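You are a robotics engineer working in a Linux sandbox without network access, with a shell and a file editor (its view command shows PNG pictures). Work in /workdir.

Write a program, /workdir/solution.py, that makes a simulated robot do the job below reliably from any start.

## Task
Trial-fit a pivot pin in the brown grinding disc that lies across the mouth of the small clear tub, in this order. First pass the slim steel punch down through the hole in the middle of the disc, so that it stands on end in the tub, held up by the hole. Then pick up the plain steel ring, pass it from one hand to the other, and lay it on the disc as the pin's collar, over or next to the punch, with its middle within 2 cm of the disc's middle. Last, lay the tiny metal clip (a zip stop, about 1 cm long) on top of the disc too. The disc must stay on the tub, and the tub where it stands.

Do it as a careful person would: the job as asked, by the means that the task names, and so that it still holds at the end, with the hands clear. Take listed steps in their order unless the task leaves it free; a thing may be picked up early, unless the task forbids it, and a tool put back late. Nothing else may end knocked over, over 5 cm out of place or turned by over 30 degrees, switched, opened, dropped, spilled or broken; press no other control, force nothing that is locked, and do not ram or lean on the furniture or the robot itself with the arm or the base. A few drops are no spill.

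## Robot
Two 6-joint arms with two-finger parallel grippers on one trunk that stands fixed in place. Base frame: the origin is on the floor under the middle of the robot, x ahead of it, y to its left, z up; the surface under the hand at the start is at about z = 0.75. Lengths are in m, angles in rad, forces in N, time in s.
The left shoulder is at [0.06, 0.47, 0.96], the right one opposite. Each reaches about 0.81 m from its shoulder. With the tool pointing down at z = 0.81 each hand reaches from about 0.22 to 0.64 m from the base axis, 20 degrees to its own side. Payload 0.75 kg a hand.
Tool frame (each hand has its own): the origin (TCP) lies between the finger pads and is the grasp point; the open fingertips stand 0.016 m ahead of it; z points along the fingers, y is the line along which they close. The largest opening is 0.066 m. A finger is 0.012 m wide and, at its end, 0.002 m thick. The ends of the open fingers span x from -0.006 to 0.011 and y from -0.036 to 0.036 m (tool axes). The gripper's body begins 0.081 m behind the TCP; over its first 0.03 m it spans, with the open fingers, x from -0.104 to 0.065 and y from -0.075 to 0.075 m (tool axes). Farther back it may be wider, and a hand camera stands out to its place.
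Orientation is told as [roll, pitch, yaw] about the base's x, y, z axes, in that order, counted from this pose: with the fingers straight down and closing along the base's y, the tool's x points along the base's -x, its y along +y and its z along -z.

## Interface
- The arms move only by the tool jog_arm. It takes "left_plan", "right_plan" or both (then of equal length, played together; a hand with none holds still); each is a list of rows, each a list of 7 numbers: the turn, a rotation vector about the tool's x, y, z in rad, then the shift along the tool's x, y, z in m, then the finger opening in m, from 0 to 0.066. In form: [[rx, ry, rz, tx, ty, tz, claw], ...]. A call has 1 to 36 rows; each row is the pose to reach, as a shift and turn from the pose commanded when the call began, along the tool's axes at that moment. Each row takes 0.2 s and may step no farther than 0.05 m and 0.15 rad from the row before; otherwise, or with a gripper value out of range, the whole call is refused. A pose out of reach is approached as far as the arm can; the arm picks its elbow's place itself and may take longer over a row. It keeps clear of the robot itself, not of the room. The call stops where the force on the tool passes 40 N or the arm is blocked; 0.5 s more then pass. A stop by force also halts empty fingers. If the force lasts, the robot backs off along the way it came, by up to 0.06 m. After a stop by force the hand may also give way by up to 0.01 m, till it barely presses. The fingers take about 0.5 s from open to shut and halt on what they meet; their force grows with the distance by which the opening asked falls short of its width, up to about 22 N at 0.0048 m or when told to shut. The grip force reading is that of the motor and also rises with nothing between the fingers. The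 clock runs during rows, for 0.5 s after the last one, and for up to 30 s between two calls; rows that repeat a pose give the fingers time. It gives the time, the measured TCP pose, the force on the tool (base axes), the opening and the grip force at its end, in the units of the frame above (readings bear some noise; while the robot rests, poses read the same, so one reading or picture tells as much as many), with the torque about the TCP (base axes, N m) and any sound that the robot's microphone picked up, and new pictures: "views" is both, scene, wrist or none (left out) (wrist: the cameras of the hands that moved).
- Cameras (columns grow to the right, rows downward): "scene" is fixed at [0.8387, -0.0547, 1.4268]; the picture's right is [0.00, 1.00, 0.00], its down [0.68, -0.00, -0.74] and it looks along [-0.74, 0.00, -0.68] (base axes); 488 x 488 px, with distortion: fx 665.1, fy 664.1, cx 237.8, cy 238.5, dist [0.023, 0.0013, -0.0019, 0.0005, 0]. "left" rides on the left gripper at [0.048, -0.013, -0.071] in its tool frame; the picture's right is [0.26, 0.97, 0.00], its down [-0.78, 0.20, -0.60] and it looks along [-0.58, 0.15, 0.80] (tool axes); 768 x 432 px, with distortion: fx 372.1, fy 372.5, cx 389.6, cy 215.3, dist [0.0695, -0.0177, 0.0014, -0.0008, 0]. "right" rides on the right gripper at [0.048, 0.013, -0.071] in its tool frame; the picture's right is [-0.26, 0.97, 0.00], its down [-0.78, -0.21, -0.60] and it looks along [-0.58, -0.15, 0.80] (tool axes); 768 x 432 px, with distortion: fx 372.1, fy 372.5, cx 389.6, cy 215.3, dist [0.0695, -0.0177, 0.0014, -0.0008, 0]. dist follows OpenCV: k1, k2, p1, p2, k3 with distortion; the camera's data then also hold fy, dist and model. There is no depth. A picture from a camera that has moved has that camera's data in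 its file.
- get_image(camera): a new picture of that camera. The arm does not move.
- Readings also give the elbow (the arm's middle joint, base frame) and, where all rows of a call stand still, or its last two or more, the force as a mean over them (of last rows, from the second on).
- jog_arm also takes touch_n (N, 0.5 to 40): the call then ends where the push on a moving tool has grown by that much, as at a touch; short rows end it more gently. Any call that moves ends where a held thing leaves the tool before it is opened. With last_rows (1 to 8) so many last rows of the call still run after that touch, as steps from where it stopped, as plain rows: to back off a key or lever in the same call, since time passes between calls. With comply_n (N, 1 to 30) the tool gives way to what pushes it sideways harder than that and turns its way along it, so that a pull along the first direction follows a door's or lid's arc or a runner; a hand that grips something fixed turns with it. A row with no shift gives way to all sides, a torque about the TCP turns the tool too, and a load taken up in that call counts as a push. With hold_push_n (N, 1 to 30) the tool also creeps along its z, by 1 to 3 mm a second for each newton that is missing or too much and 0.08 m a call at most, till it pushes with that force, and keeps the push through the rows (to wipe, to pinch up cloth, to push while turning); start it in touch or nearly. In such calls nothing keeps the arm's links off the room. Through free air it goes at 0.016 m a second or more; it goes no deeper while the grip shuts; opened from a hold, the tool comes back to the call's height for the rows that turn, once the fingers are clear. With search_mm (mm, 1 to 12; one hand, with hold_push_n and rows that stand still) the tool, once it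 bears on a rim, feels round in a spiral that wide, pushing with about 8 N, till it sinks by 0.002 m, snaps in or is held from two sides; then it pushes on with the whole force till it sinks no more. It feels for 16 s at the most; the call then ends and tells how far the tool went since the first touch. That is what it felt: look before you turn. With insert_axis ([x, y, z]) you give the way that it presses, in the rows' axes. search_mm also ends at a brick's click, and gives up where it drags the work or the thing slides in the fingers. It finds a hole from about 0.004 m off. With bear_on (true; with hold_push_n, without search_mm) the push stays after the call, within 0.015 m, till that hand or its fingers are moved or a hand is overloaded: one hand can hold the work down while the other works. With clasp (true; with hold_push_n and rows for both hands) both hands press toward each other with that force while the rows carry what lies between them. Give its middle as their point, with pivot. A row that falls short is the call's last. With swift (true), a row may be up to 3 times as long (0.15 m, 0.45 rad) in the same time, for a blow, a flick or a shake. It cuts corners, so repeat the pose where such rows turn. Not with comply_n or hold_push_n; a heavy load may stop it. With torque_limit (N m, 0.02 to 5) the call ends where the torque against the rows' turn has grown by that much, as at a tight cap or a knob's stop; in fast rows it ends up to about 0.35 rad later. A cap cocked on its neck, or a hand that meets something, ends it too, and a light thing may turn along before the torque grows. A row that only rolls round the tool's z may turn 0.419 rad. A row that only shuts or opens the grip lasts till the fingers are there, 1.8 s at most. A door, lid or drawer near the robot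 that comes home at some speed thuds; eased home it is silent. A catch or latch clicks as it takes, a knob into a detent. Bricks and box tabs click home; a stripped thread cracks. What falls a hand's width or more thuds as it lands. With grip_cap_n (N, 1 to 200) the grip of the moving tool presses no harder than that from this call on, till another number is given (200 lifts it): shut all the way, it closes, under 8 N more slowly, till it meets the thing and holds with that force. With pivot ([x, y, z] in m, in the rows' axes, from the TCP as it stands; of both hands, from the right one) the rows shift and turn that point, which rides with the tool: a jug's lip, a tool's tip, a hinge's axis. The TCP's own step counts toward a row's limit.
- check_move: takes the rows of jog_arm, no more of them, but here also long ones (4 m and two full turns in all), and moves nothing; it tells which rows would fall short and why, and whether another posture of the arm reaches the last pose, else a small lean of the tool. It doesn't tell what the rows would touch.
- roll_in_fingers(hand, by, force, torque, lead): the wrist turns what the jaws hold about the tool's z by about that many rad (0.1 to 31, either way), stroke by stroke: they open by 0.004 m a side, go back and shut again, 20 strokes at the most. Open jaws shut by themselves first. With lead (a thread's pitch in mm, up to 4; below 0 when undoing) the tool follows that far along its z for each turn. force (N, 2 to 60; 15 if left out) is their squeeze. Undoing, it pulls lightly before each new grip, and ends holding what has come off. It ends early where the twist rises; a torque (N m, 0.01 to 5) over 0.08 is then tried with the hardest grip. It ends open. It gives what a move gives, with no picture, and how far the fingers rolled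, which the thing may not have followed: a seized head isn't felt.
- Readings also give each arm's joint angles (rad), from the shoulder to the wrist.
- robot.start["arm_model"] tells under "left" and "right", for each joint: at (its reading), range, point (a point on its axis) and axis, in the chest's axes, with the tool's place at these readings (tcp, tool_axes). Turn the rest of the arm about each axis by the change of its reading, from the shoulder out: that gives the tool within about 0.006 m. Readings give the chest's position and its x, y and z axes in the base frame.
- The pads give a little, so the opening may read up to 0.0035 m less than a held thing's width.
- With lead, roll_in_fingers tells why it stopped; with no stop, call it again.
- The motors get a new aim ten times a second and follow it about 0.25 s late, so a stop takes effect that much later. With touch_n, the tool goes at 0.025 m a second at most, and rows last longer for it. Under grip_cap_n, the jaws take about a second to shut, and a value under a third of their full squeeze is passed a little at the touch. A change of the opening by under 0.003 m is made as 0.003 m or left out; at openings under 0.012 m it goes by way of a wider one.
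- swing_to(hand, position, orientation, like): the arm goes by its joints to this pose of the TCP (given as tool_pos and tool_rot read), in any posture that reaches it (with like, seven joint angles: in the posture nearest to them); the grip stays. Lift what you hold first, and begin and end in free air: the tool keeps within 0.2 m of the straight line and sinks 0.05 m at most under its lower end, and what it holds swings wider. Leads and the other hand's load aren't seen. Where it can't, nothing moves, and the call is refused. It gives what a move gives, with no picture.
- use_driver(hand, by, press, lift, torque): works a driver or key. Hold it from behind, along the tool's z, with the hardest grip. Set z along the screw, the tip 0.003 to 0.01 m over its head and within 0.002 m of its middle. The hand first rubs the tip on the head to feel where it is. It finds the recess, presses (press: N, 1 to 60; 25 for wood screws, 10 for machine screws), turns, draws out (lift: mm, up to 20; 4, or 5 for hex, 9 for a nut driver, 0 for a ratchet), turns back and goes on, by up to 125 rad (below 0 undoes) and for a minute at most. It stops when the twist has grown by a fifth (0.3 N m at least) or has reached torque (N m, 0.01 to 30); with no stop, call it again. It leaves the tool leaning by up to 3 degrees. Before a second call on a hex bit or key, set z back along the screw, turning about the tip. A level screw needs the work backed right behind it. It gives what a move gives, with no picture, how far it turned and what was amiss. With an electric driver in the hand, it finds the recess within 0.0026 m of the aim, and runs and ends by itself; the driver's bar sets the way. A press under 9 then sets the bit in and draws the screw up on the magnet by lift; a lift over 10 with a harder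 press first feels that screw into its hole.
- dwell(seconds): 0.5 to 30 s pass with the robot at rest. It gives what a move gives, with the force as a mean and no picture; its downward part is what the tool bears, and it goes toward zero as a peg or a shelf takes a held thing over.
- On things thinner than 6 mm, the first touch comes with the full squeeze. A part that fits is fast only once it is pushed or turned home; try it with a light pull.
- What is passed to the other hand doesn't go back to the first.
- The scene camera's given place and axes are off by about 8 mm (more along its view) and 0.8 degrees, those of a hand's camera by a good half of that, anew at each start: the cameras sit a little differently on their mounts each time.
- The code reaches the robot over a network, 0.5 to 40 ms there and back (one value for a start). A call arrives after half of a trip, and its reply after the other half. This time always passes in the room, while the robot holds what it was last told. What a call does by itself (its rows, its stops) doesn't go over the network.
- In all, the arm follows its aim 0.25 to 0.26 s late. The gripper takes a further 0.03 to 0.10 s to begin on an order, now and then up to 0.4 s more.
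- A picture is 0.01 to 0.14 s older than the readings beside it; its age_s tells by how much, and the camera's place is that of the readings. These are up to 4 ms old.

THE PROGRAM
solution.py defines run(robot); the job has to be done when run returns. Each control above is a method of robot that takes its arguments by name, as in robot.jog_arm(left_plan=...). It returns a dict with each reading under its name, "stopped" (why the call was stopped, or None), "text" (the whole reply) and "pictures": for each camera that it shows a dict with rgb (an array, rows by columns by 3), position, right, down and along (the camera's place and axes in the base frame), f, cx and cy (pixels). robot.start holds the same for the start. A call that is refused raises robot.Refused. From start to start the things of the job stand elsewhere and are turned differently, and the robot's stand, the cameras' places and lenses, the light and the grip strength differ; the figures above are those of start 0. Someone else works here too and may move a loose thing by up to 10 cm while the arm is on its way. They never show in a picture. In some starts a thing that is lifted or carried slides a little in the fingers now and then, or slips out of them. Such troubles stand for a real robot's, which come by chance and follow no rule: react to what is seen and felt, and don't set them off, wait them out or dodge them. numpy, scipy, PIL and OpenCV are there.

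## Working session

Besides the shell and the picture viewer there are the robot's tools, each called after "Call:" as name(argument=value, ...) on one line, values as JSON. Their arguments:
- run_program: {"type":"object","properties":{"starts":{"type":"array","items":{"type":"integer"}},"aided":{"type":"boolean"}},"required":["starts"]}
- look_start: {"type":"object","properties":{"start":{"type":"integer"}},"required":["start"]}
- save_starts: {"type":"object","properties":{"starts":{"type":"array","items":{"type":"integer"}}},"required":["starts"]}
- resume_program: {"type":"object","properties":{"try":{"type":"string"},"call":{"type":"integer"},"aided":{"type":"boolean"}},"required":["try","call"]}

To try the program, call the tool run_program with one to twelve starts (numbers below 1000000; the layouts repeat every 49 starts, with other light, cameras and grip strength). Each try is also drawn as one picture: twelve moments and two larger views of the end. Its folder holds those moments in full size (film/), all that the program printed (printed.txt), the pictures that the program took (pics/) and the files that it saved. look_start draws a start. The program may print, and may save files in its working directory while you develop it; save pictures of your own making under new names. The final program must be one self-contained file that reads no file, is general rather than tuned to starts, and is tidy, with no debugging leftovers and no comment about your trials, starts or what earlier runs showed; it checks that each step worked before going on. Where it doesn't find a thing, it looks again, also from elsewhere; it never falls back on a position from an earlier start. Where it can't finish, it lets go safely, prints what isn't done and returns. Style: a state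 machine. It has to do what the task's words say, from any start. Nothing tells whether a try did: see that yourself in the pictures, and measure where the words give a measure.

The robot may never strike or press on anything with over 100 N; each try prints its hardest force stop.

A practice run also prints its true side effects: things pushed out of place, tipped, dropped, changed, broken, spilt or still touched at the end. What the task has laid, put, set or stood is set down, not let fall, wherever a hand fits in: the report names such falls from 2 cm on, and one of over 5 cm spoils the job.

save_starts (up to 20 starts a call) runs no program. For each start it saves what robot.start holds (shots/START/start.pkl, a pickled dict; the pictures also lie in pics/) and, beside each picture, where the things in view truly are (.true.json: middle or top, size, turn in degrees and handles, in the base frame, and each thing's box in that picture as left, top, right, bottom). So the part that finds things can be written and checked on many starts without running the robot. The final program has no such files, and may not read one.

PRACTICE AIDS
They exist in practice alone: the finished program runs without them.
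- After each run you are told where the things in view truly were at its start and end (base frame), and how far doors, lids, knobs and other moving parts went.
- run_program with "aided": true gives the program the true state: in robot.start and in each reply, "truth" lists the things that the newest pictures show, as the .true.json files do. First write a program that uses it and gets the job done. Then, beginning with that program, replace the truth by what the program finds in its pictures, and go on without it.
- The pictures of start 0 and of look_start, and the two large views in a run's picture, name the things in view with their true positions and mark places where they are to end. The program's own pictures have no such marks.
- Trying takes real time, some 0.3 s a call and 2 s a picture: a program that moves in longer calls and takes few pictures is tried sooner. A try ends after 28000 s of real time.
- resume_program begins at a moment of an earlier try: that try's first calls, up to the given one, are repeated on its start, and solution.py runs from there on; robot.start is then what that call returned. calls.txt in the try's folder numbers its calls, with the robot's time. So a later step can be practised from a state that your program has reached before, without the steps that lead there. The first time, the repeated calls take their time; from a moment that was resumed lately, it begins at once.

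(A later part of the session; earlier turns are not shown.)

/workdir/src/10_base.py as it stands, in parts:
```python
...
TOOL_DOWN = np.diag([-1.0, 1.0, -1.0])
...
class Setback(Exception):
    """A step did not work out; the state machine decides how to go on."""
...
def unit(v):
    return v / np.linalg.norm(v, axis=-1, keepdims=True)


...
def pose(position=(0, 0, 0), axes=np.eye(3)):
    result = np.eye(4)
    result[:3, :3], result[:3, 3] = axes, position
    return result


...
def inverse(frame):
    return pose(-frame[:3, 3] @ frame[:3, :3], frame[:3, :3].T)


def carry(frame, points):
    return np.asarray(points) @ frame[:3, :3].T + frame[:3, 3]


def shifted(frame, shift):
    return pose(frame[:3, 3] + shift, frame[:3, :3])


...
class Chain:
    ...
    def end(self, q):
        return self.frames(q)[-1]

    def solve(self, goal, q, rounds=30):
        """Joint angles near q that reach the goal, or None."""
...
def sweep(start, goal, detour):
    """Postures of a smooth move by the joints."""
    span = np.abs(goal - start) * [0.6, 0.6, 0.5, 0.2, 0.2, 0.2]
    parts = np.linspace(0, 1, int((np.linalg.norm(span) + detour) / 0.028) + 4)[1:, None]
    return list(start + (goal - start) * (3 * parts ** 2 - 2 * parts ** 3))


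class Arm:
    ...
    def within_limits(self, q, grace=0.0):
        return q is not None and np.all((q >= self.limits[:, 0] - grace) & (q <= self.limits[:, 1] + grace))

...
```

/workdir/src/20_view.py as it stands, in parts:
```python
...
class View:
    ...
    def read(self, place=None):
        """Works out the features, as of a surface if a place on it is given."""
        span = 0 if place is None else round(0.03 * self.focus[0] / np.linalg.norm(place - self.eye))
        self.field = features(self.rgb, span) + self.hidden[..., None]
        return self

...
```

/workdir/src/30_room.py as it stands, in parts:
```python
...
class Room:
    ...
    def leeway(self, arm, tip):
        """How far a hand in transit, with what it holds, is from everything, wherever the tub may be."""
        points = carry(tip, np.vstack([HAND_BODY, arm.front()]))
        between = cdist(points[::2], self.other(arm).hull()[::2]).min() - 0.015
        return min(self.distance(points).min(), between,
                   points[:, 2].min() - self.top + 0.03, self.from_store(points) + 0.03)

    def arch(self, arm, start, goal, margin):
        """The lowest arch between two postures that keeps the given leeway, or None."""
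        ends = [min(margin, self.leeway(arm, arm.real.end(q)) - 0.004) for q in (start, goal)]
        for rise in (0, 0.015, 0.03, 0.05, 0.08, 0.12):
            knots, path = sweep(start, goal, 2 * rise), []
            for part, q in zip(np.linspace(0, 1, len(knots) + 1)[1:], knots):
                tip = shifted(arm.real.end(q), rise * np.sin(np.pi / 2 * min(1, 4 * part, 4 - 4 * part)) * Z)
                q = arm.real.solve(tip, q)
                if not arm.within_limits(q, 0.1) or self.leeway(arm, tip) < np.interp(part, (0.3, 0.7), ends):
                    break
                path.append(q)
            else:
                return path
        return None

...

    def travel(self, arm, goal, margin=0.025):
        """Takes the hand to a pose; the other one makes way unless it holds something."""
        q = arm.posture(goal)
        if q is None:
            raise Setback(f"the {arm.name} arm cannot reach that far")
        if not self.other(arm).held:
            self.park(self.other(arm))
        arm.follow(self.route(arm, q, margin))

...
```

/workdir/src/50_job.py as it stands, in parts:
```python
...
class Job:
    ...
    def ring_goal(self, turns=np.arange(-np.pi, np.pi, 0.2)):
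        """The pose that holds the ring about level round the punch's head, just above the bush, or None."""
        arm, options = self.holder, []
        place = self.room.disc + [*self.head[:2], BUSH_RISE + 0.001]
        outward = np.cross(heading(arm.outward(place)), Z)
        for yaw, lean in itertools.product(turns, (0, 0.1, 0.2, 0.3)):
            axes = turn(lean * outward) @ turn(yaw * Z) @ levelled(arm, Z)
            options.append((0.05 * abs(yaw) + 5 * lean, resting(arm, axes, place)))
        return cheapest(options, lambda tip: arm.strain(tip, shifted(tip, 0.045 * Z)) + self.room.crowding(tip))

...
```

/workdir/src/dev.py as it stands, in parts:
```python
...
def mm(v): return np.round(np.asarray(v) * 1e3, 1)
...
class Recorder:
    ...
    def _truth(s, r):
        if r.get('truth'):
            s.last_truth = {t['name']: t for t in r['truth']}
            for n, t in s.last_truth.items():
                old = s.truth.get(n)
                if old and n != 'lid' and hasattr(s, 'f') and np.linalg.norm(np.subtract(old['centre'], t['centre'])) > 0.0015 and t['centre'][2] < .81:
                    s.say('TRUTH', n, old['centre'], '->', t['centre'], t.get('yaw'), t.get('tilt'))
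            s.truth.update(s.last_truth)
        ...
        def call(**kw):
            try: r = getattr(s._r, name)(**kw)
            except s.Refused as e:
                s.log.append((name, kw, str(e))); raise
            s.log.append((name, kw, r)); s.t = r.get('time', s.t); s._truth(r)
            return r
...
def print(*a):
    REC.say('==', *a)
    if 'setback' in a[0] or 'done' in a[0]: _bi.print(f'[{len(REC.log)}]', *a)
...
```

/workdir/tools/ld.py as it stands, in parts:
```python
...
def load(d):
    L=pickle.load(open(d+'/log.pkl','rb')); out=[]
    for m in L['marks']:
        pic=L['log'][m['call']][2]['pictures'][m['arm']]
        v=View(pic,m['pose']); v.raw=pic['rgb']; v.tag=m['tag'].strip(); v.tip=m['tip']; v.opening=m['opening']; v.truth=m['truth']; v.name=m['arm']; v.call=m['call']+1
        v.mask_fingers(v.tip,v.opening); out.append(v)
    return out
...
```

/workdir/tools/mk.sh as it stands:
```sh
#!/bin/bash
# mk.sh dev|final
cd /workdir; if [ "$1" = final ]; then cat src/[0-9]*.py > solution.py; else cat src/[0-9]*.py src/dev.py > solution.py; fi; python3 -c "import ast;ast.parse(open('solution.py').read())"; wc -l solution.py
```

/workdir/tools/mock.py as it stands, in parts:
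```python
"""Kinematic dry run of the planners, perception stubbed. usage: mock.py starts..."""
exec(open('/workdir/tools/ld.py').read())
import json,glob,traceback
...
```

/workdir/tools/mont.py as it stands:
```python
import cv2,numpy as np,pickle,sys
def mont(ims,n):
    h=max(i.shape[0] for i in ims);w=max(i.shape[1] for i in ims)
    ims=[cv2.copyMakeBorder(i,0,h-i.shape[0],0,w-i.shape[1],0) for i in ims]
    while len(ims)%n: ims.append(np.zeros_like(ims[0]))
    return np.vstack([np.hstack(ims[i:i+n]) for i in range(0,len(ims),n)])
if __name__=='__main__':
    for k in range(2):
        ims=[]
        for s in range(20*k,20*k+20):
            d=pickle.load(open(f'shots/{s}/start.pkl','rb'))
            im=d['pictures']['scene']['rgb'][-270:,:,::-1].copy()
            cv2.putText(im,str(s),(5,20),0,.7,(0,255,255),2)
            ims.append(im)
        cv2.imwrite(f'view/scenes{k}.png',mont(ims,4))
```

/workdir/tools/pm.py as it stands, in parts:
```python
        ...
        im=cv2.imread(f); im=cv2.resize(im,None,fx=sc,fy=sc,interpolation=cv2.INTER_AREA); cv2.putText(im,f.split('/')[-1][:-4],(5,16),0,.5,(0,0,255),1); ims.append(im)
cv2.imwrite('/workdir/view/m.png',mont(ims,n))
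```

```bash
cd /workdir && python3 - <<'E'
s=open('src/30_room.py').read()
a=s.index('    def arch('); b=s.index('    def travel(')
s=s[:a]+'''    def arch(self, arm, start, goal, bulge, margin):
        """Postures from one to another along a way that bulges so, or None if it leaves too little leeway."""
        ends = [min(margin, self.leeway(arm, arm.real.end(q)) - 0.004) for q in (start, goal)]
        knots, path = sweep(start, goal, 2 * np.linalg.norm(bulge)), []
        for part, q in zip(np.linspace(0, 1, len(knots) + 1)[1:], knots):
            tip = shifted(arm.real.end(q), bulge * np.sin(np.pi / 2 * min(1, 4 * part, 4 - 4 * part)))
            q = arm.real.solve(tip, q)
            if not arm.within_limits(q, 0.1) or self.leeway(arm, tip) < np.interp(part, (0.3, 0.7), ends):
                return None
            path.append(q)
        return path

    def route(self, arm, goal, margin):
        """Postures that lead to the goal: straight, arching up or aside, or by way of the parking place."""
        bulges = [rise * Z for rise in (0, 0.015, 0.03, 0.05, 0.08)]
        bulges += [size * unit(0.7 * Z + 0.7 * arm.side * Y + self.chance.uniform(-1, 1, 3))
                   for size in np.linspace(0.03, 0.2, 60)]
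        for knots in ([arm.q, goal], [arm.q, arm.parked, goal]):
            legs = [next(filter(None, (self.arch(arm, a, b, bulge, margin) for bulge in bulges)), None)
                    for a, b in zip(knots, knots[1:])]
            if all(legs):
                return sum(legs, [])
        raise Setback(f"there is no clear way for the {arm.name} arm")

'''+s[b:]
open('src/30_room.py','w').write(s)
s=open('src/50_job.py').read()
s=s.replace("itertools.product(turns, (0, 0.1, 0.2, 0.3))","itertools.product(turns, (0, 0.1, 0.2, 0.3, 0.45))")
open('src/50_job.py','w').write(s)
E
sed -i 's/\[:600\]/[:330]/' tools/mock.py
(python3 tools/mock.py 1 2 3 5 6 8 9 10 > /tmp/m0.txt 2>&1 &  python3 tools/mock.py 11 12 15 16 17 18 19 20 > /tmp/m1.txt 2>&1; wait); cat /tmp/m0.txt /tmp/m1.txt
```

```text
1 [punch r lean 12 s0.1 c0.1] r:0.0 [ring l lean 4 s0.0 c0.0] r:0.0 [clip r lean 0 s0.0 c0.0] r:0.0 all done | t 433 calls 120 looks 45 cpu 23
2 [punch l lean 20 s0.0 c0.0] l:0.1 [ring l lean 12 s0.0 c0.0] r:0.1 [clip r lean 0 s0.0 c0.0] r:0.0 all done | t 459 calls 124 looks 45 cpu 22
3 [punch l lean 12 s0.1 c0.1] l:0.1 [ring l lean 0 s0.0 c0.0] r:0.0 [clip r lean 0 s0.0 c0.4] r:0.0 all done | t 414 calls 117 looks 45 cpu 23
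5 [punch l lean 20 s0.0 c0.0] l:0.0 [ring l lean 0 s0.0 c0.0] r:0.1 [clip r lean 20 s0.0 c0.1] r:0.0 all done | t 436 calls 122 looks 45 cpu 20
6 [punch l lean 12 s0.0 c0.2] l:0.0 [ring l lean 0 s0.0 c0.0] r:0.2 [clip r lean 0 s0.0 c0.3] r:0.0 all done | t 467 calls 126 looks 46 cpu 20
8 [punch l lean 20 s0.0 c0.0] l:0.0 [ring l lean 16 s0.0 c0.0] r:0.1 [clip r lean 0 s0.1 c0.8] r:0.0 all done | t 460 calls 125 looks 46 cpu 24
9 [punch l lean 0 s0.0 c0.0] put down l:0.0 [punch l lean 20 s0.0 c0.0] l:0.1 [ring l lean 8 s0.0 c0.0] r:0.2 [clip r lean 32 s0.1 c0.0] r:0.0 all done | t 543 calls 153 looks 53 cpu 27
10 [punch l lean 0 s0.0 c0.0] put down l:0.0 [punch l lean 16 s0.0 c0.0] l:0.0 [ring l lean 4 s0.0 c0.0] r:0.1 [clip r lean 0 s0.0 c0.0] r:0.0 all done | t 519 calls 150 looks 53 cpu 24
11 [punch r lean 16 s0.1 c0.5] r:0.0 [ring l lean 12 s0.0 c0.0] r:0.2 [clip r lean 0 s0.0 c0.4] r:0.0 all done | t 461 calls 126 looks 45 cpu 24
12 [punch l lean 20 s0.0 c0.0] l:0.1 [ring l lean 8 s0.0 c0.0] r:0.0 [clip r lean 0 s0.0 c0.0] r:0.0 all done | t 439 calls 124 looks 46 cpu 24
15 [punch l lean 12 s0.2 c0.0] l:0.0 [ring l lean 24 s0.0 c0.0] r:0.0 [clip r lean 8 s0.0 c0.0] r:0.0 all done | t 435 calls 121 looks 45 cpu 23
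16 [punch l lean 20 s0.0 c0.0] l:0.0 [ring l lean 0 s0.0 c0.0] r:0.0 [clip r lean 0 s0.0 c0.9] r:0.0 all done | t 443 calls 123 looks 50 cpu 27
17 [punch l lean 12 s0.0 c0.2] l:0.1 [ring l lean 0 s0.0 c0.0] r:0.0 [clip r lean 0 s0.0 c0.4] r:0.0 all done | t 480 calls 126 looks 45 cpu 20
18 [punch l lean 20 s0.1 c0.0] l:0.1 [ring l lean 12 s0.0 c0.0] r:0.0 [clip r lean 24 s0.0 c0.0] r:0.0 all done | t 460 calls 126 looks 45 cpu 20
19 [punch l lean 12 s0.0 c0.1] l:0.1 [ring l lean 4 s0.0 c0.0] r:0.0 [clip r lean 4 s0.0 c0.4] r:0.0 all done | t 440 calls 123 looks 47 cpu 22
20 [punch l lean 0 s0.0 c0.0] put down l:0.0 [punch l lean 20 s0.0 c0.0] l:0.1 [ring l lean 0 s0.0 c0.0] r:0.0 [clip r lean 0 s0.0 c0.0] r:0.0 all done | t 519 calls 151 looks 55 cpu 27
```

```bash
cd /workdir && tools/mk.sh dev
```

```text
1652 solution.py
```

Call:
run_program(starts=[0,1,9,13], aided=true)

```text
start 0: the program ran to its end; ended at 1270 s after 488 calls; force stops 0; side effects: none; picture: runs/011_start0/film.png
truly, at the start (base frame, m): steel punch middle [0.304, 0.108, 0.754], turned 30.0 degrees; small lidded tub middle [0.383, -0.06, 0.774], turned -90.0 degrees; steel ring middle [0.415, 0.11, 0.752], turned -171.0 degrees; grinding disc middle [0.383, -0.06, 0.8], turned -90.0 degrees; zip stop middle [0.414, -0.269, 0.751], turned 134.0 degrees; lid middle [0.453, -0.48, 0.847], turned -90.0 degrees; left lid clip middle [0.613, -0.338, 0.798], turned to -0.0 degrees (shut 0.0, open 100.0); parts jar middle [0.453, -0.48, 0.797], turned -90.0 degrees; lid middle [0.303, -0.47, 0.758], turned -90.0 degrees; lid middle [0.613, -0.425, 0.809], turned -90.0 degrees; clip-lid box middle [0.613, -0.425, 0.78], turned -90.0 degrees
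truly, at the end (base frame, m): steel punch middle [0.383, -0.059, 0.785], turned 110.0 degrees; small lidded tub middle [0.383, -0.06, 0.774], turned -90.0 degrees; steel ring middle [0.381, -0.056, 0.804], turned 30.0 degrees; grinding disc middle [0.383, -0.06, 0.8], turned -90.0 degrees; zip stop middle [0.461, -0.211, 0.751], turned 164.0 degrees; lid middle [0.453, -0.48, 0.847], turned -90.0 degrees; lid middle [0.303, -0.47, 0.758], turned -90.0 degrees; parts jar middle [0.453, -0.48, 0.797], turned -90.0 degrees; lid middle [0.613, -0.425, 0.809], turned -90.0 degrees; left lid clip middle [0.613, -0.338, 0.798], turned to -0.0 degrees (shut 0.0, open 100.0); right lid clip middle [0.613, -0.512, 0.798], turned to -0.0 degrees (shut 0.0, open 100.0); clip-lid box middle [0.613, -0.425, 0.78], turned -90.0 degrees
truly, parts that move: left lid clip turns from 0 (shut) to 100 (open) degrees: -0 at the start, -0 to -0 on the way, -0 at the end; right lid clip turns from 0 (shut) to 100 (open) degrees: -0 at the start, -0 to -0 on the way, -0 at the end
[180] setback: the disc is not where it was
[185] setback: the disc is not where it was
[222] setback: the fingers have not caught the clip: they read 0.0000 m
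[300] setback: the punch is not to be found
[330] setback: the disc is not where it was
[334] setback: the disc is not where it was
[376] setback: the disc is not where it was
[380] setback: the disc is not where it was
[423] setback: the disc is not where it was
[427] setback: the disc is not where it was
[468] setback: the disc is not where it was
[472] setback: the disc is not where it was
[488] not done: clip
calls 488 looks 131 time 1270.0 cpu 126

start 1: the program ran to its end; ended at 1703 s after 610 calls; force stops 0; side effects: none; picture: runs/011_start1/film.png
truly, at the start (base frame, m): steel punch middle [0.384, 0.03, 0.754], turned -131.0 degrees; small lidded tub middle [0.366, -0.11, 0.774], turned -90.0 degrees; steel ring middle [0.473, 0.102, 0.752], turned 119.0 degrees; grinding disc middle [0.366, -0.11, 0.8], turned -90.0 degrees; zip stop middle [0.464, -0.238, 0.751], turned 156.0 degrees; lid middle [0.436, -0.53, 0.847], turned -90.0 degrees; left lid clip middle [0.596, -0.388, 0.798], turned to -0.0 degrees (shut 0.0, open 100.0); parts jar middle [0.436, -0.53, 0.797], turned -90.0 degrees; lid middle [0.286, -0.52, 0.758], turned -90.0 degrees; lid middle [0.596, -0.475, 0.809], turned -90.0 degrees
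truly, at the end (base frame, m): steel punch middle [0.366, -0.11, 0.786], turned -12.0 degrees; small lidded tub middle [0.366, -0.11, 0.774], turned -90.0 degrees; steel ring middle [0.37, -0.108, 0.804], turned -1.0 degrees; grinding disc middle [0.365, -0.11, 0.8], turned -90.0 degrees; zip stop middle [0.462, -0.228, 0.751], turned -58.0 degrees; lid middle [0.436, -0.53, 0.847], turned -90.0 degrees; lid middle [0.286, -0.52, 0.758], turned -90.0 degrees; parts jar middle [0.436, -0.53, 0.797], turned -90.0 degrees; lid middle [0.596, -0.475, 0.809], turned -90.0 degrees; left lid clip middle [0.596, -0.388, 0.798], turned to -0.0 degrees (shut 0.0, open 100.0); clip-lid box middle [0.596, -0.475, 0.78], turned -90.0 degrees; right lid clip middle [0.596, -0.562, 0.798], turned to -0.0 degrees (shut 0.0, open 100.0)
truly, parts that move: left lid clip turns from 0 (shut) to 100 (open) degrees: -0 at the start, -0 to -0 on the way, -0 at the end; right lid clip turns from 0 (shut) to 100 (open) degrees: -0 at the start, -0 to -0 on the way, -0 at the end
[120] setback: the ring does not show in the hand
[169] setback: the fingers have not caught the clip: they read 0.0000 m
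[209] setback: the disc is not where it was
[213] setback: the disc is not where it was
[262] setback: the disc is not where it was
[266] setback: the disc is not where it was
[363] setback: the punch is not to be found
[398] setback: the disc is not where it was
[402] setback: the disc is not where it was
[508] setback: the punch is not to be found
[544] setback: the disc is not where it was
[548] setback: the disc is not where it was
[610] not done: clip
calls 610 looks 192 time 1703.4 cpu 196

start 9: the program ran to its end; ended at 1195 s after 465 calls; force stops 0; side effects: none; picture: runs/011_start9/film.png
truly, at the start (base frame, m): steel punch middle [0.465, 0.161, 0.754], turned -27.0 degrees; small lidded tub middle [0.511, -0.06, 0.774], turned -90.0 degrees; steel ring middle [0.571, 0.231, 0.752], turned -53.0 degrees; grinding disc middle [0.511, -0.06, 0.8], turned -90.0 degrees; zip stop middle [0.67, -0.26, 0.751], turned -13.0 degrees
truly, at the end (base frame, m): steel punch middle [0.509, -0.059, 0.786], turned -137.0 degrees; small lidded tub middle [0.511, -0.06, 0.774], turned -90.0 degrees; steel ring middle [0.505, -0.059, 0.804], turned -171.0 degrees; grinding disc middle [0.511, -0.059, 0.8], turned -90.0 degrees; zip stop middle [0.489, -0.264, 0.751], turned 85.0 degrees; lid middle [0.431, -0.47, 0.758], turned -90.0 degrees; lid middle [0.581, -0.48, 0.847], turned -90.0 degrees; parts jar middle [0.581, -0.48, 0.797], turned -90.0 degrees
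truly, parts that move: left lid clip turns from 0 (shut) to 100 (open) degrees: -0 at the start, -0 to -0 on the way, -0 at the end; right lid clip turns from 0 (shut) to 100 (open) degrees: -0 at the start, -0 to -0 on the way, -0 at the end; stapler arm turns from 0 (shut) to 9 (open) degrees: -0 at the start, -0 to -0 on the way, -0 at the end
[166] setback: the ring does not show in the hand
[176] setback: the ring does not show in the hand
[260] setback: the disc is not where it was
[264] setback: the disc is not where it was
[308] setback: the disc is not where it was
[313] setback: the disc is not where it was
[350] setback: the fingers have not caught the clip: they read 0.0000 m
[388] setback: the disc is not where it was
[393] setback: the disc is not where it was
[442] setback: the disc is not where it was
[447] setback: the disc is not where it was
[465] not done: clip
calls 465 looks 113 time 1194.8 cpu 104

start 13: the program ran to its end; ended at 1081 s after 436 calls; force stops 0; side effects: none; picture: runs/011_start13/film.png
truly, at the start (base frame, m): steel punch middle [0.538, 0.155, 0.754], turned -60.0 degrees; small lidded tub middle [0.427, -0.06, 0.774], turned -90.0 degrees; steel ring middle [0.607, 0.114, 0.752], turned 32.0 degrees; grinding disc middle [0.427, -0.06, 0.8], turned -90.0 degrees; zip stop middle [0.389, -0.213, 0.751], turned -126.0 degrees
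truly, at the end (base frame, m): steel punch middle [0.426, -0.063, 0.785], turned -91.0 degrees; small lidded tub middle [0.427, -0.06, 0.774], turned -90.0 degrees; steel ring middle [0.426, -0.07, 0.804], turned -87.0 degrees; grinding disc middle [0.426, -0.063, 0.8], turned -90.0 degrees; zip stop middle [0.474, -0.22, 0.751], turned -80.0 degrees; lid middle [0.497, -0.48, 0.847], turned -90.0 degrees; lid middle [0.347, -0.47, 0.758], turned -90.0 degrees; parts jar middle [0.497, -0.48, 0.797], turned -90.0 degrees; lid middle [0.657, -0.425, 0.809], turned -90.0 degrees; left lid clip middle [0.657, -0.338, 0.798], turned to -0.0 degrees (shut 0.0, open 100.0); right lid clip middle [0.657, -0.512, 0.798], turned to -0.0 degrees (shut 0.0, open 100.0); clip-lid box middle [0.657, -0.425, 0.78], turned -90.0 degrees
truly, parts that move: left lid clip turns from 0 (shut) to 100 (open) degrees: -0 at the start, -0 to -0 on the way, -0 at the end; right lid clip turns from 0 (shut) to 100 (open) degrees: -0 at the start, -0 to -0 on the way, -0 at the end; stapler arm turns from 0 (shut) to 9 (open) degrees: -0 at the start, -0 to -0 on the way, -0 at the end
[213] setback: the disc is not where it was
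[217] setback: the disc is not where it was
[257] setback: the disc is not where it was
[261] setback: the disc is not where it was
[303] setback: the disc is not where it was
[307] setback: the disc is not where it was
[348] setback: the disc is not where it was
[352] setback: the disc is not where it was
[388] setback: the fingers have not caught the clip: they read 0.0000 m
[416] setback: the disc is not where it was
[420] setback: the disc is not where it was
[436] not done: clip
calls 436 looks 109 time 1080.5 cpu 97
```

```bash
cd /workdir; head -130 runs/011_start0/trace.txt | cut -c1-170
```

```text
  0     0 == prepare
 17    40 TRUTH open gusset bag [0.74, -0.22, 0.778] -> [0.74, -0.11, 0.778] None None
 22    57 TRUTH open gusset bag [0.74, -0.11, 0.778] -> [0.74, -0.22, 0.778] None None
 27    72 TRUTH open gusset bag [0.74, -0.22, 0.778] -> [0.74, -0.11, 0.778] None None
 32    88 TRUTH open gusset bag [0.74, -0.11, 0.778] -> [0.74, -0.22, 0.778] None None
 33    96 TRUTH open gusset bag [0.74, -0.22, 0.778] -> [0.74, -0.11, 0.778] None None
 34   102 TRUTH open gusset bag [0.74, -0.11, 0.778] -> [0.74, -0.22, 0.778] None None
 43   126 == fetch punch
 45   130   cands punch [440. 180.] ['0.27', '0.20', '0.13', '0.11']
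 47   137   cands punch [300.  80.] ['0.21', '0.14', '0.11', '0.10']
 49   145   cands punch [640. 300.] ['0.22', '0.21', '0.11', '0.10']
 51   150   cands punch [520.   0.] ['0.25', '0.24', '0.21', '0.17']
 53   158   cands punch [300. 260.] ['0.16', '0.12', '0.11', '0.11']
 55   164   cands punch [280.  20.] ['0.17', '0.14', '0.12', '0.09']
 57   171   cands punch [280.  40.] ['0.62*', '0.50', '0.44*', '0.29']
 61   182   confirm punch 0.82 at [301.3 109.5 753.5] moved [-0.  0.  0.] [ 0.  0. -0.] err [-2.7  1.5 -0.5]
 61   182   confirm punch 0.64 at [297.2 109.1 753.5] moved [ 3.7 -1.7  0. ] [0.  0.  0.1] err [-6.8  1.1 -0.5]
 61   182   confirm punch 0.70 at [303.2 110.9 753.5] moved [2.4 0.3 0. ] [0. 0. 1.] err [-0.8  2.9 -0.5]
 61   182   confirm punch 0.55 at [301.4 111.4 753.5] moved [1.1 1.6 0. ] [ 0.   0.  -0.1] err [-2.6  3.4 -0.5]
 61   182   confirm punch 0.82 at [299.  108.2 753.5] moved [-1.2  1.6  0. ] [0.  0.  0.1] err [-5.   0.2 -0.5]
 61   182   confirm punch 0.64 at [297.2 109.  753.5] moved [-0.  0.  0.] [ 0.  0. -0.] err [-6.8  1.  -0.5]
 61   182   confirm punch 0.67 at [302.8 110.5 753.5] moved [ 5.5 -1.4  0. ] [ 0.  0. -0.] err [-1.2  2.5 -0.5]
 61   182   confirm punch 0.55 at [299.6 110.3 753.5] moved [ 2.6 -0.1  0. ] [ 0.   0.  -0.8] err [-4.4  2.3 -0.5]
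 61   182   grasp left z [-0.3  -0.17 -0.94] x [-0.82 -0.46  0.34] open 0.024 strain 0.00 crowd 0.00
 63   186   fetch punch 0.90 at [297.8 107.9 753.5] moved [ 3.8 -0.4  0. ] [0.  0.  0.3] err [-6.2 -0.1 -0.5]
 65   190   settle left [-0.5 -0.1  0.1] [ 0.   0.1 -0.4] q [0.76 0.65 1.66 0.42 0.96 1.04]
 66   192   lower left [ 0.2 -0.1  3.7] [-0.2  0.1 -0.1] [2.5, -1.1, 11.5]
 68   197   shut left 6.8 tip [319.8 119.7 754.6] drift [ 0.6 -0.4  0.3]
 69   200 == fit punch
 73   212   settle left [-0.9 -0.7  1.2] [-0.1  0.2  0. ] q [ 0.71  0.9   1.18  1.4   1.16 -1.99]
 75   218   disc study_disc right (array([ 0.1,  0.1, -0. ]), array([-5.7, -0.2, -0. ])) slope 0.64
 77   226   disc study_disc right (array([0.3, 0.5, 0.1]), array([-5.3,  0.2,  0.1])) slope 0.64
 77   226   line_up punch 0.34 at [376.2 -56.6 841.8] moved [ 6.4 -1.8 -3.9] [-0.   1.4 -0.2] err [-4.8  0.4 -0.2]
 80   231   settle left [-0.2 -0.4 -0.3] [0.  0.4 0.2] q [ 0.71  0.91  1.17  1.42  1.17 -1.99]
 81   233   settle left [ 0.7 -0.2  0.5] [ 0.2  0.1 -0. ] q [ 0.71  0.93  1.16  1.41  1.17 -2.  ]
 82   235   lower left [-0.5 -0.   1.9] [-0.1 -0.1  0. ] [0.0, 0.7, 4.7]
 86   240   settle left [-0.6  0.  -0.6] [0.1 0.2 0.1] q [ 0.71  0.96  1.17  1.43  1.16 -2.04]
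 87   243 TRUTH steel punch [0.383, -0.062, 0.828] -> [0.384, -0.063, 0.799] 87.0 92
 87   243   lower left [ 0.7 -0.7  2.2] [-0.3 -0.2  0.1] [6.3, -5.6, 1.9]
 88   245 TRUTH steel punch [0.384, -0.063, 0.799] -> [0.383, -0.059, 0.785] 110.0 95
 90   250 == inspect
 94   261   disc study_disc right (array([0.3, 0.5, 0.3]), array([-5.4,  0.3,  0.3])) slope 0.55
 96   268   disc study_disc right (array([-0.5, -0.4, -0.2]), array([-5.8, -0.1,  0.1])) slope 0.55
 96   268   punch_head head of the punch 0.42 at [376.  -54.3 818.3] moved [ 0.1  5.4 -1.7] [ 0.  -3.7 -6.1] err [-7.   4.7 33.3]
 96   268 == fetch ring
 99   278   cands ring [440. 180.] ['0.88*', '0.08', '0.05', '0.05']
102   289 TRUTH open gusset bag [0.74, -0.22, 0.778] -> [0.74, -0.11, 0.778] None None
103   289   confirm ring 0.91 at [410.1 108.3 751.6] moved [0. 0. 0.] [0. 0. 0.] err [-4.9 -1.7 -0.4]
103   289   confirm ring 0.84 at [411.2 110.  751.6] moved [1.  1.8 0. ] [0.  0.  3.2] err [-3.8 -0.  -0.4]
103   289   confirm ring 0.91 at [410.1 108.2 751.6] moved [0. 0. 0.] [ 0.   0.  -0.1] err [-4.9 -1.8 -0.4]
103   289   confirm ring 0.84 at [411.3 110.  751.6] moved [-1.1 -1.8  0. ] [0.  0.  2.8] err [-3.7 -0.  -0.4]
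103   289   confirm ring 0.91 at [410.1 108.2 751.6] moved [1.1 1.9 0. ] [ 0.   0.  -2.9] err [-4.9 -1.8 -0.4]
103   289   confirm ring 0.84 at [411.3 110.  751.6] moved [0. 0. 0.] [ 0.  0. -0.] err [-3.7 -0.  -0.4]
103   289   confirm ring 0.91 at [410.1 108.2 751.6] moved [-1.1 -1.8  0. ] [ 0.  0. -4.] err [-4.9 -1.8 -0.4]
103   289   confirm ring 0.84 at [411.3 110.  751.6] moved [ 0. -0.  0.] [0.  0.  0.3] err [-3.7 -0.  -0.4]
103   289   grasp left z [ 0.  0. -1.] x [-1.  0.  0.] open 0.038 strain 0.00 crowd 0.00
105   292   fetch ring 0.77 at [408.8 109.7 751.6] moved [-1.4  1.3  0. ] [0.  0.  2.8] err [-6.2 -0.3 -0.4]
107   296   settle left [-0.4  0.1  0.1] [ 0.3  0.2 -0.1] q [0.79 0.76 1.37 0.01 0.99 0.82]
108   298   lower left [-0.6 -0.1  2.9] [-0.   0.  -0.2] [3.0, -3.7, 12.2]
110   302   shut left 21.2 tip [408.2 110.5 752.2] drift [-0.   0.9  0.2]
111   306 == pass ring
118   327   pass_ring ring 0.56 at [468.1 -28.7 903.2] moved [-0.8  0.  -1.6] [-0.5  1.1  0. ] err [-4.9  0.3  0.2]
121   332   settle right [-0.1 -0.2  0. ] [ 0.3 -0.1 -0. ] q [0.49 0.83 1.5  1.81 1.19 0.31]
123   335   settle right [ 0.5  0.2 -0.4] [-0.1  0.1  0. ] q [0.51 0.84 1.47 1.81 1.16 0.33]
126   340   shut right 21.6 tip [468.8 -20.4 903.7] drift [0.4 0.9 0.9]
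129   346 == lay ring
134   364   settle right [ 1.   0.2 -0.2] [ 0.4 -0.2 -0.1] q [ 0.92  0.7   1.23 -0.01  1.16  1.89]
136   371 TRUTH open gusset bag [0.74, -0.11, 0.778] -> [0.74, -0.22, 0.778] None None
136   371   disc study_disc left (array([-0.5, -1.1, -1.1]), array([-5.9, -0.9, -0.8])) slope 0.60
139   382   disc study_disc left (array([ 1.1,  0.5, -0.1]), array([-4.7, -0.4, -0.9])) slope 0.47
139   382   line_up ring 0.23 at [376.1 -54.  841.4] moved [0.6 0.7 1. ] [-0.8  2.   0. ] err [-6.9  2.   4.4]
139   382   punch_head head of the punch 0.35 at [375.8 -55.2 817.2] moved [ 0.1  5.7 -1.4] [ 0.  -1.9 -6.8] err [-7.2  3.8 32.2]
143   388   settle right [-0.9 -0.  -0.5] [-0.1  0.1  0.3] q [ 0.93  0.68  1.27 -0.04  1.12  1.9 ]
146   393   settle right [ 0.3 -0.4  0.3] [-0.2  0.2  0.2] q [ 0.93  0.71  1.28 -0.03  1.08  1.9 ]
147   395   lower right [-1.6  0.  -0.5] [ 0. -0. -0.] [2.4, 2.9, 6.9]
148   397 TRUTH steel ring [0.381, -0.055, 0.813] -> [0.381, -0.056, 0.804] 30.0 180
150   401 == inspect
153   416 TRUTH open gusset bag [0.74, -0.22, 0.778] -> [0.74, -0.11, 0.778] None None
154   416   disc study_disc right (array([0.3, 1. , 0.7]), array([-5.5,  0.1, -0.1])) slope 0.54
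155   422 TRUTH open gusset bag [0.74, -0.11, 0.778] -> [0.74, -0.22, 0.778] None None
156   422   disc study_disc right (array([0.4, 0.2, 0.6]), array([-5.1,  0.3,  0.5])) slope 0.55
156   422   punch_head head of the punch 0.39 at [375.7 -54.2 817.7] moved [ 0.3  5.6 -1.8] [ 0.  -3.3 -7.9] err [-7.3  4.8 32.7]
158   427   disc study_disc right (array([-0.3, -0.1, -0. ]), array([-5.8,  0. , -0.1])) slope 1.09
160   434   disc study_disc right (array([ 0.1, -0.2,  0.1]), array([-5.7, -0.2,  0. ])) slope 1.10
160   434   on_disc ring 0.52 at [375.2 -56.4 804.6] moved [-2.   3.6 -0. ] [-1.5  0.6  0. ] err [-5.8 -0.4  0.6]
160   434 == fetch clip
162   440   cands clip [ 500. -220.] ['0.28', '0.20', '0.16', '0.07']
163   446 TRUTH open gusset bag [0.74, -0.22, 0.778] -> [0.74, -0.11, 0.778] None None
164   446   cands clip [ 320. -280.] ['0.97*', '0.40', '0.31', '0.29']
168   458   confirm clip 0.86 at [ 406.7 -269.9  751.5] moved [0. 0. 0.] [0. 0. 0.] err [-7.3 -0.9  0.5]
168   458   confirm clip 1.00 at [ 407.5 -269.8  751.5] moved [-0.6 -0.6  0. ] [ 0.   0.  -1.9] err [-6.5 -0.8  0.5]
168   458   confirm clip 0.86 at [ 406.7 -269.9  751.5] moved [0. 0. 0.] [0. 0. 0.] err [-7.3 -0.9  0.5]
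168   458   confirm clip 1.00 at [ 407.5 -269.8  751.5] moved [0.6 0.6 0. ] [ 0.   0.  -2.4] err [-6.5 -0.8  0.5]
168   458   confirm clip 0.86 at [ 406.7 -269.9  751.5] moved [0.5 0.6 0. ] [0. 0. 2.] err [-7.3 -0.9  0.5]
168   458   confirm clip 1.00 at [ 407.5 -269.8  751.5] moved [0. 0. 0.] [0. 0. 0.] err [-6.5 -0.8  0.5]
168   458   confirm clip 0.86 at [ 406.7 -269.8  751.5] moved [-0.5 -0.6  0. ] [0.  0.  2.3] err [-7.3 -0.8  0.5]
168   458   confirm clip 1.00 at [ 407.5 -269.8  751.5] moved [0. 0. 0.] [0. 0. 0.] err [-6.5 -0.8  0.5]
168   458   grasp right z [ 0.09 -0.1  -0.99] x [-0.67  0.73 -0.14] open 0.022 strain 0.00 crowd 0.01
170   462   fetch clip 0.71 at [ 407.5 -270.4  751.5] moved [ 0.4 -0.4  0. ] [0. 0. 1.] err [-6.5 -1.4  0.5]
173   468   settle right [ 0.4  0.4 -0.6] [ 0.3 -0.2  0. ] q [ 0.59  0.49  1.92 -0.22  0.67  1.63]
174   470   lower right [0.8 0.9 2.8] [ 0.  -0.4 -0.1] [-11.4, -8.6, 12.5]
176   474   shut right 4.0 tip [ 408.4 -269.3  752.5] drift [0.  0.1 0.2]
177   478 == lay clip
178   486 TRUTH open gusset bag [0.74, -0.11, 0.778] -> [0.74, -0.22, 0.778] None None
179   486   disc lay_clip right None slope 0.79
180   486 == setback: the disc is not where it was
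180   486 == recover
181   488   shut right 4.0 tip [ 376.1 -111.4  837.4] drift [-0.8  1.2 -0.4]
182   489 == lay clip
184   491   disc lay_clip right None slope 0.81
185   491 == setback: the disc is not where it was
185   491 == recover
186   493   shut right 4.0 tip [ 379.8 -108.2  838.1] drift [ 0.7  0.2 -0. ]
187   494 == put down
188   498 TRUTH open gusset bag [0.74, -0.22, 0.778] -> [0.74, -0.11, 0.778] None None
191   503 TRUTH zip stop [0.457, -0.211, 0.832] -> [0.459, -0.211, 0.805] -129.0 0
191   503   lower right [-0.7 -0.3  0.8] [0.  0.4 0. ] [2.0, 2.6, 6.0]
192   505 TRUTH zip stop [0.459, -0.211, 0.805] -> [0.458, -0.212, 0.793] -129.0 1
192   505   lower right [-1.8 -1.  -1.1] [-0.1  0.5 -0.2] [-0.7, -0.8, 5.4]
193   506 TRUTH zip stop [0.458, -0.212, 0.793] -> [0.457, -0.211, 0.783] -129.0 1
193   506   lower right [-2.2 -0.2 -0.7] [-0.3  0.6  0.1] [-1.1, -0.7, 5.0]
194   508 TRUTH zip stop [0.457, -0.211, 0.783] -> [0.457, -0.212, 0.773] -129.0 1
194   508   lower right [-2.8 -1.  -0.8] [-0.3  0.7  0.2] [-4.0, -1.6, 5.0]
195   509 TRUTH zip stop [0.457, -0.212, 0.773] -> [0.457, -0.214, 0.762] -129.0 1
195   509   lower right [-2.9 -2.5 -1.7] [-0.3  0.8 -0.2] [-3.2, -1.6, 5.5]
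196   511 TRUTH zip stop [0.457, -0.214, 0.762] -> [0.458, -0.212, 0.754] -129.0 1
196   511   lower right [-1.7 -0.9 -0.2] [-0.3  0.4  0.2] [-9.4, -7.3, 5.6]
198   513 TRUTH zip stop [0.459, -0.211, 0.754] -> [0.459, -0.211, 0.751] -129.0 0
201   520 == inspect
202   526 TRUTH open gusset bag [0.74, -0.11, 0.778] -> [0.74, -0.22, 0.778] None None
```

```bash
cd /workdir && sed -i "s/if old and n != 'lid' and/if old and n in ('steel punch', 'steel ring', 'zip stop', 'grinding disc', 'small lidded tub') and/; s/and t\['centre'\]\[2\] < .81:/and t['centre'][2] < .807:/" src/dev.py && cat > tools/inhand.py <<'E'
# inhand.py DIR arm thing a b : thing's true place in the (read) tool frame per call
exec(open('/workdir/tools/ld.py').read())
d,arm,name,a,b=sys.argv[1:6]; name={'punch':'steel punch','ring':'steel ring','clip':'zip stop'}[name]
L=pickle.load(open(d+'/log.pkl','rb'))
for i in range(int(a)-1,int(b)):
    n,kw,r=L['log'][i]
    if isinstance(r,str) or arm+'_tool_pos' not in r: continue
    t=[t for t in r.get('truth') or [] if t['name']==name]
    T=pose(r[arm+'_tool_pos'],Rotation.from_euler('xyz',r[arm+'_tool_rot']).as_matrix()@TOOL_DOWN)@pose(.016*Z)
    print(i+1,n,list(kw)[0],'open',mm(r[arm+'_opening']),'tip',mm(T[:3,3]),'' if not t else (t[0]['centre'],mm(carry(inverse(T),t[0]['centre'])),t[0].get('yaw'),t[0].get('tilt')),r.get('stopped') or '')
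E
python3 tools/inhand.py runs/011_start0 left punch 66 90 | sed 's/array//'
cat > tools/vw.py <<'E'
# vw.py DIR ncols scale call... : pictures of these looks -> view/m.png
exec(open('/workdir/tools/ld.py').read())
ims=[];n=int(sys.argv[1]);sc=float(sys.argv[2]);cache={}
for a in sys.argv[3:]:
    if '/' in a: L=pickle.load(open(a+'/log.pkl','rb')); continue
    for cam,p in L['log'][int(a)-1][2]['pictures'].items():
        im=cv2.resize(p['rgb'][...,::-1].copy(),(int(768*sc),int(432*sc)),interpolation=cv2.INTER_AREA); cv2.putText(im,a+cam,(4,14),0,.5,(0,0,255),1); ims.append(im)
cv2.imwrite('/workdir/view/m.png',mont(ims,n))
E
python3 tools/vw.py 3 .7 runs/011_start0 45 47 55 57 179 184
```

```text
66 jog_arm left_plan open 24.8 tip [327.8 118.1 751.6] ([0.304, 0.108, 0.754], ([24.9,  3.9,  6.4]), 30.0, 0) 
67 jog_arm left_plan open 24.5 tip [327.9 118.5 751.7] ([0.304, 0.108, 0.754], ([25.1,  3.7,  6.6]), 30.0, 0) 
68 jog_arm left_plan open 6.8 tip [328.5 118.1 752. ] ([0.304, 0.108, 0.754], ([25.3,  4.3,  6.9]), 30.0, 2) 
69 jog_arm left_plan open 6.8 tip [328.7 118.  820.7] ([0.304, 0.107, 0.822], ([25.7,  3.7,  7.8]), 30.0, 2) 
70 jog_arm left_plan open 6.8 tip [379.9 -55.8 897.4] ([0.375, -0.049, 0.868], ([29.5, -2.6,  7.6]), -45.0, 87) 
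71 jog_arm left_plan open 6.8 tip [386.5 -62.5 892.6] ([0.385, -0.059, 0.863], ([28.8, -2.6,  7.5]), 139.0, 90) 
72 jog_arm left_plan open 6.8 tip [383.6 -62.8 879.4] ([0.382, -0.059, 0.85], ([28.6, -2.9,  7.3]), 136.0, 90) 
73 jog_arm left_plan open 6.8 tip [383.8 -62.3 877.2] ([0.382, -0.059, 0.847], ([29.3, -2.6,  8. ]), 43.0, 90) 
74 jog_arm right_plan open 6.8 tip [383.4 -60.8 873.9] ([0.382, -0.057, 0.844], ([29.2, -2.2,  7.4]), -12.0, 90) 
76 jog_arm right_plan open 6.8 tip [383.1 -60.3 872.2] ([0.381, -0.057, 0.842], ([29.2, -2.5,  8.2]), -21.0, 90) 
78 jog_arm left_plan open 6.8 tip [385.3 -63.1 878.6] ([0.383, -0.06, 0.849], ([28.7, -2.8,  7.8]), 59.0, 91) 
79 jog_arm left_plan open 6.8 tip [385.2 -65.6 881.8] ([0.384, -0.063, 0.852], ([28.9, -2. ,  7.5]), 84.0, 92) 
80 jog_arm left_plan open 6.8 tip [384.9 -65.4 882.3] ([0.383, -0.063, 0.852], ([29.3, -2.3,  8.1]), 61.0, 92) 
81 jog_arm left_plan open 6.8 tip [385.9 -65.3 876.1] ([0.384, -0.062, 0.846], ([29.3, -2.7,  7.4]), 70.0, 91) 
82 jog_arm left_plan open 6.8 tip [384.7 -65.  862.3] ([0.383, -0.062, 0.833], ([28.4, -2.6,  7.3]), 81.0, 92) 
83 jog_arm left_plan open 6.8 tip [384.7 -64.8 860.8] ([0.383, -0.062, 0.831], ([28.8, -2.7,  7.6]), 87.0, 92) 
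84 jog_arm left_plan open 6.8 tip [384.2 -64.6 859.4] ([0.383, -0.062, 0.83], ([28.5, -1.9,  7.6]), 73.0, 91) 
85 jog_arm left_plan open 6.8 tip [384.4 -64.6 857.6] ([0.382, -0.062, 0.828], ([28.5, -2.8,  8.1]), 64.0, 91) 
86 jog_arm left_plan open 6.8 tip [384.6 -65.  857.7] ([0.383, -0.062, 0.828], ([28.9, -2.3,  7.4]), 67.0, 92) 
87 jog_arm left_plan open 6.8 tip [385.9 -65.6 828.3] ([0.384, -0.063, 0.799], ([28.3, -2.8,  7.7]), 87.0, 92) 
88 jog_arm left_plan open 20.9 tip [386.1 -65.6 828.4] ([0.383, -0.059, 0.785], ([42.7, -5.5,  9.1]), 110.0, 95) 
89 jog_arm left_plan open 20.9 tip [394.5 -49.  879.2] ([0.383, -0.059, 0.785], ([85.2, -5.8, 42.5]), 110.0, 95) 
90 jog_arm left_plan open 65.9 tip [394.4 -48.6 879.7] ([0.383, -0.059, 0.785], ([85.6, -5.7, 43. ]), 110.0, 95) 
```

View /workdir/view/m.png

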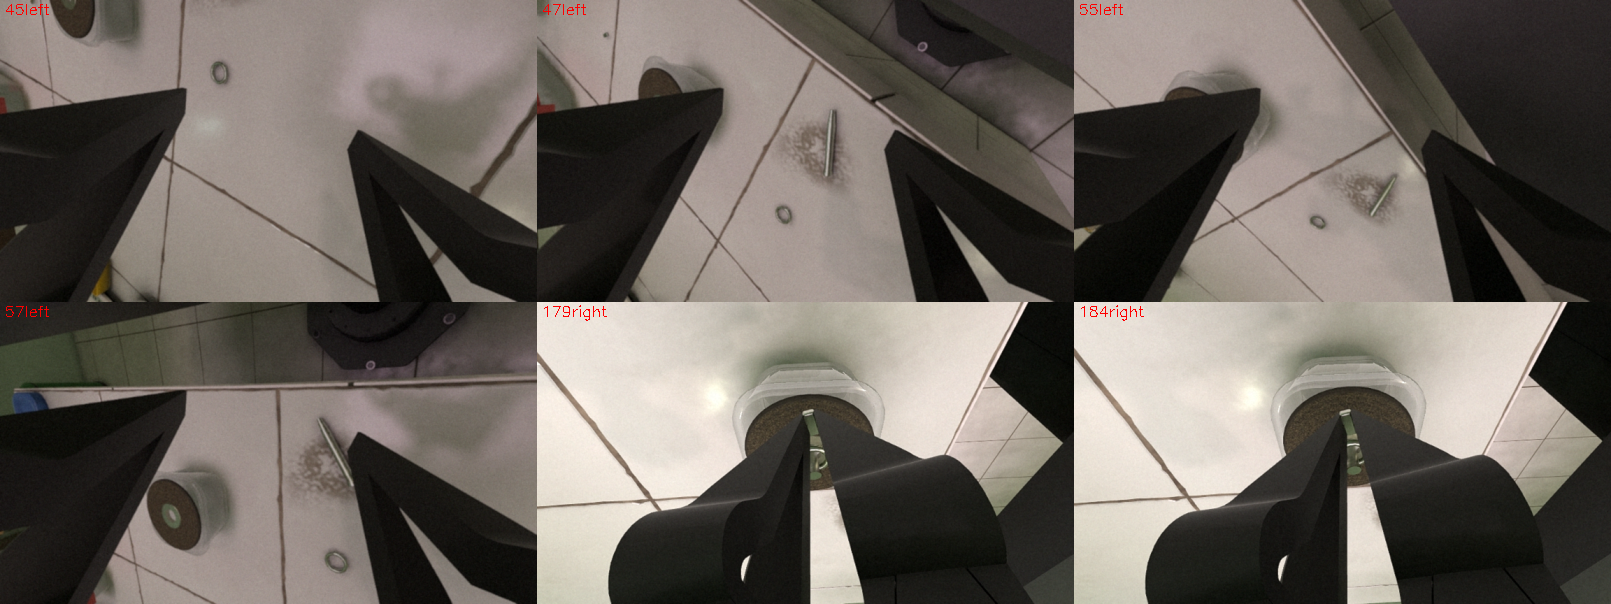

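```bash
cd /workdir && for s in 0 1 9 13; do echo "--- $s"; grep -B9 "not caught" runs/011_start$s/trace.txt | grep -v "gusset\|confirm" | cut -c1-150; grep -h "line_up\|pass_ring\|punch_head\|on_disc ring" runs/011_start$s/trace.txt | awk '{printf "%s %s:%s | ", $1, $3, ($3=="punch_head")?$8:$5}'; echo; done
```

```text
--- 0
215   559   grasp right z [ 0.  0. -1.] x [-0.62 -0.78  0.  ] open 0.022 strain 0.00 crowd 0.00
217   562   fetch clip 0.45 at [ 452.7 -212.2  751.5] moved [ 0.2 -0.1  0. ] [ 0.   0.  -1.2] err [-6.3 -1.2  0.5]
219   566 TRUTH zip stop [0.459, -0.211, 0.751] -> [0.4, -0.22, 0.751] -129.0 0
219   566   settle right [0.7 0.4 0.2] [0.1 0.  0.1] q [ 0.59  0.68  1.54 -0.01  0.88 -0.25]
220   568   lower right [-0.3  0.2  2.7] [0.1 0.  0.2] [3.8, 1.9, 11.2]
222   572   shut right 0.0 tip [ 452.6 -211.9  751.8] drift [0.2 0.3 0.2]
222   572 == setback: the fingers have not caught the clip: they read 0.0000 m
77 line_up:0.34 | 96 punch_head:0.42 | 118 pass_ring:0.56 | 139 line_up:0.23 | 139 punch_head:0.35 | 156 punch_head:0.39 | 160 on_disc:0.52 | 205 punch_head:0.31 | 209 on_disc:0.46 | 229 punch_head:0.26 | 306 punch_head:0.39 | 310 on_disc:0.49 | 353 punch_head:0.42 | 357 on_disc:0.48 | 399 punch_head:0.34 | 403 on_disc:0.47 | 446 punch_head:0.35 | 450 on_disc:0.47 | 
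--- 1
162   455   grasp right z [ 0.  0. -1.] x [-0.93  0.37  0.  ] open 0.022 strain 0.00 crowd 0.00
164   460   fetch clip 0.34 at [ 461.1 -234.8  751.5] moved [-0.4 -0.6  0. ] [ 0.   0.  -0.6] err [-2.9  3.2  0.5]
166   464 TRUTH zip stop [0.464, -0.238, 0.751] -> [0.456, -0.167, 0.751] 149.0 0
166   464   settle right [ 0.8 -0.4  0.3] [-0.1  0.   0.1] q [ 0.53  0.66  1.57 -0.03  0.89  0.8 ]
167   466   lower right [ 0.3 -0.3  2.7] [-0.1  0.   0. ] [3.5, 0.2, 10.9]
169   469   shut right 0.0 tip [ 462.7 -234.7  751.5] drift [0.7 0.  0.1]
169   469 == setback: the fingers have not caught the clip: they read 0.0000 m
63 line_up:0.37 | 79 punch_head:0.46 | 102 pass_ring:0.56 | 120 line_up:0.13 | 131 line_up:0.21 | 131 punch_head:0.40 | 144 punch_head:0.34 | 148 on_disc:0.52 | 176 punch_head:0.36 | 180 on_disc:0.52 | 232 punch_head:0.41 | 236 on_disc:0.52 | 285 punch_head:0.28 | 368 punch_head:0.35 | 372 on_disc:0.47 | 421 punch_head:0.29 | 514 punch_head:0.30 | 518 on_disc:0.50 | 567 punch_head:0.35 | 571 on_disc:0.51 | 
--- 9
343   907   grasp right z [ 0.  0. -1.] x [-0.05 -1.    0.  ] open 0.022 strain 0.00 crowd 0.00
345   913   fetch clip 0.74 at [ 488.8 -257.9  751.5] moved [ 0.1 -0.5  0. ] [0.  0.  1.4] err [-2.2  5.1  0.5]
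347   917 TRUTH zip stop [0.491, -0.263, 0.751] -> [0.493, -0.314, 0.751] -91.0 0
347   917   settle right [ 0.4 -0.7  0.3] [-0.1  0.4 -0.1] q [ 0.45  0.7   1.49  0.01  0.95 -1.1 ]
348   920   lower right [-0.  -0.   3.4] [-0.1 -0.2 -0.1] [6.7, 2.9, 10.9]
350   922   shut right 0.0 tip [ 488.7 -257.9  752.3] drift [0.1 0.  0.2]
350   922 == setback: the fingers have not caught the clip: they read 0.0000 m
75 punch_head:0.11 | 100 line_up:0.34 | 121 punch_head:0.49 | 148 pass_ring:0.61 | 166 line_up:0.12 | 176 line_up:0.14 | 197 punch_head:0.42 | 201 on_disc:0.24 | 222 line_up:0.34 | 222 punch_head:0.39 | 235 punch_head:0.42 | 239 on_disc:0.51 | 284 punch_head:0.45 | 288 on_disc:0.49 | 333 punch_head:0.42 | 337 on_disc:0.50 | 357 punch_head:0.43 | 362 on_disc:0.50 | 413 punch_head:0.42 | 417 on_disc:0.47 | 
--- 13
381   957   grasp right z [ 0.  0. -1.] x [ 0.09 -1.    0.  ] open 0.022 strain 0.00 crowd 0.00
383   962   fetch clip 0.51 at [ 469.3 -240.5  751.5] moved [-0.3 -0.1  0. ] [0.  0.  0.8] err [-2.7 -1.5  0.5]
385   966 TRUTH zip stop [0.472, -0.239, 0.751] -> [0.386, -0.23, 0.751] -85.0 0
385   966   settle right [ 0.3 -0.8  0.1] [-0.1 -0.1  0. ] q [ 0.51  0.67  1.56  0.03  0.9  -1.13]
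386   968   lower right [-0.9 -0.4  2.6] [-0.3  0.1 -0. ] [-3.0, -3.2, 12.7]
388   971   shut right 0.0 tip [ 468.3 -240.8  751.7] drift [0.2 0.1 0.3]
388   971 == setback: the fingers have not caught the clip: they read 0.0000 m
76 punch_head:0.12 | 102 line_up:0.40 | 118 punch_head:0.45 | 149 pass_ring:0.58 | 167 line_up:0.20 | 167 punch_head:0.39 | 182 punch_head:0.45 | 186 on_disc:0.49 | 236 punch_head:0.42 | 240 on_disc:0.48 | 280 punch_head:0.41 | 284 on_disc:0.50 | 326 punch_head:0.43 | 330 on_disc:0.50 | 371 punch_head:0.46 | 375 on_disc:0.51 | 395 punch_head:0.42 | 399 on_disc:0.49 | 
```

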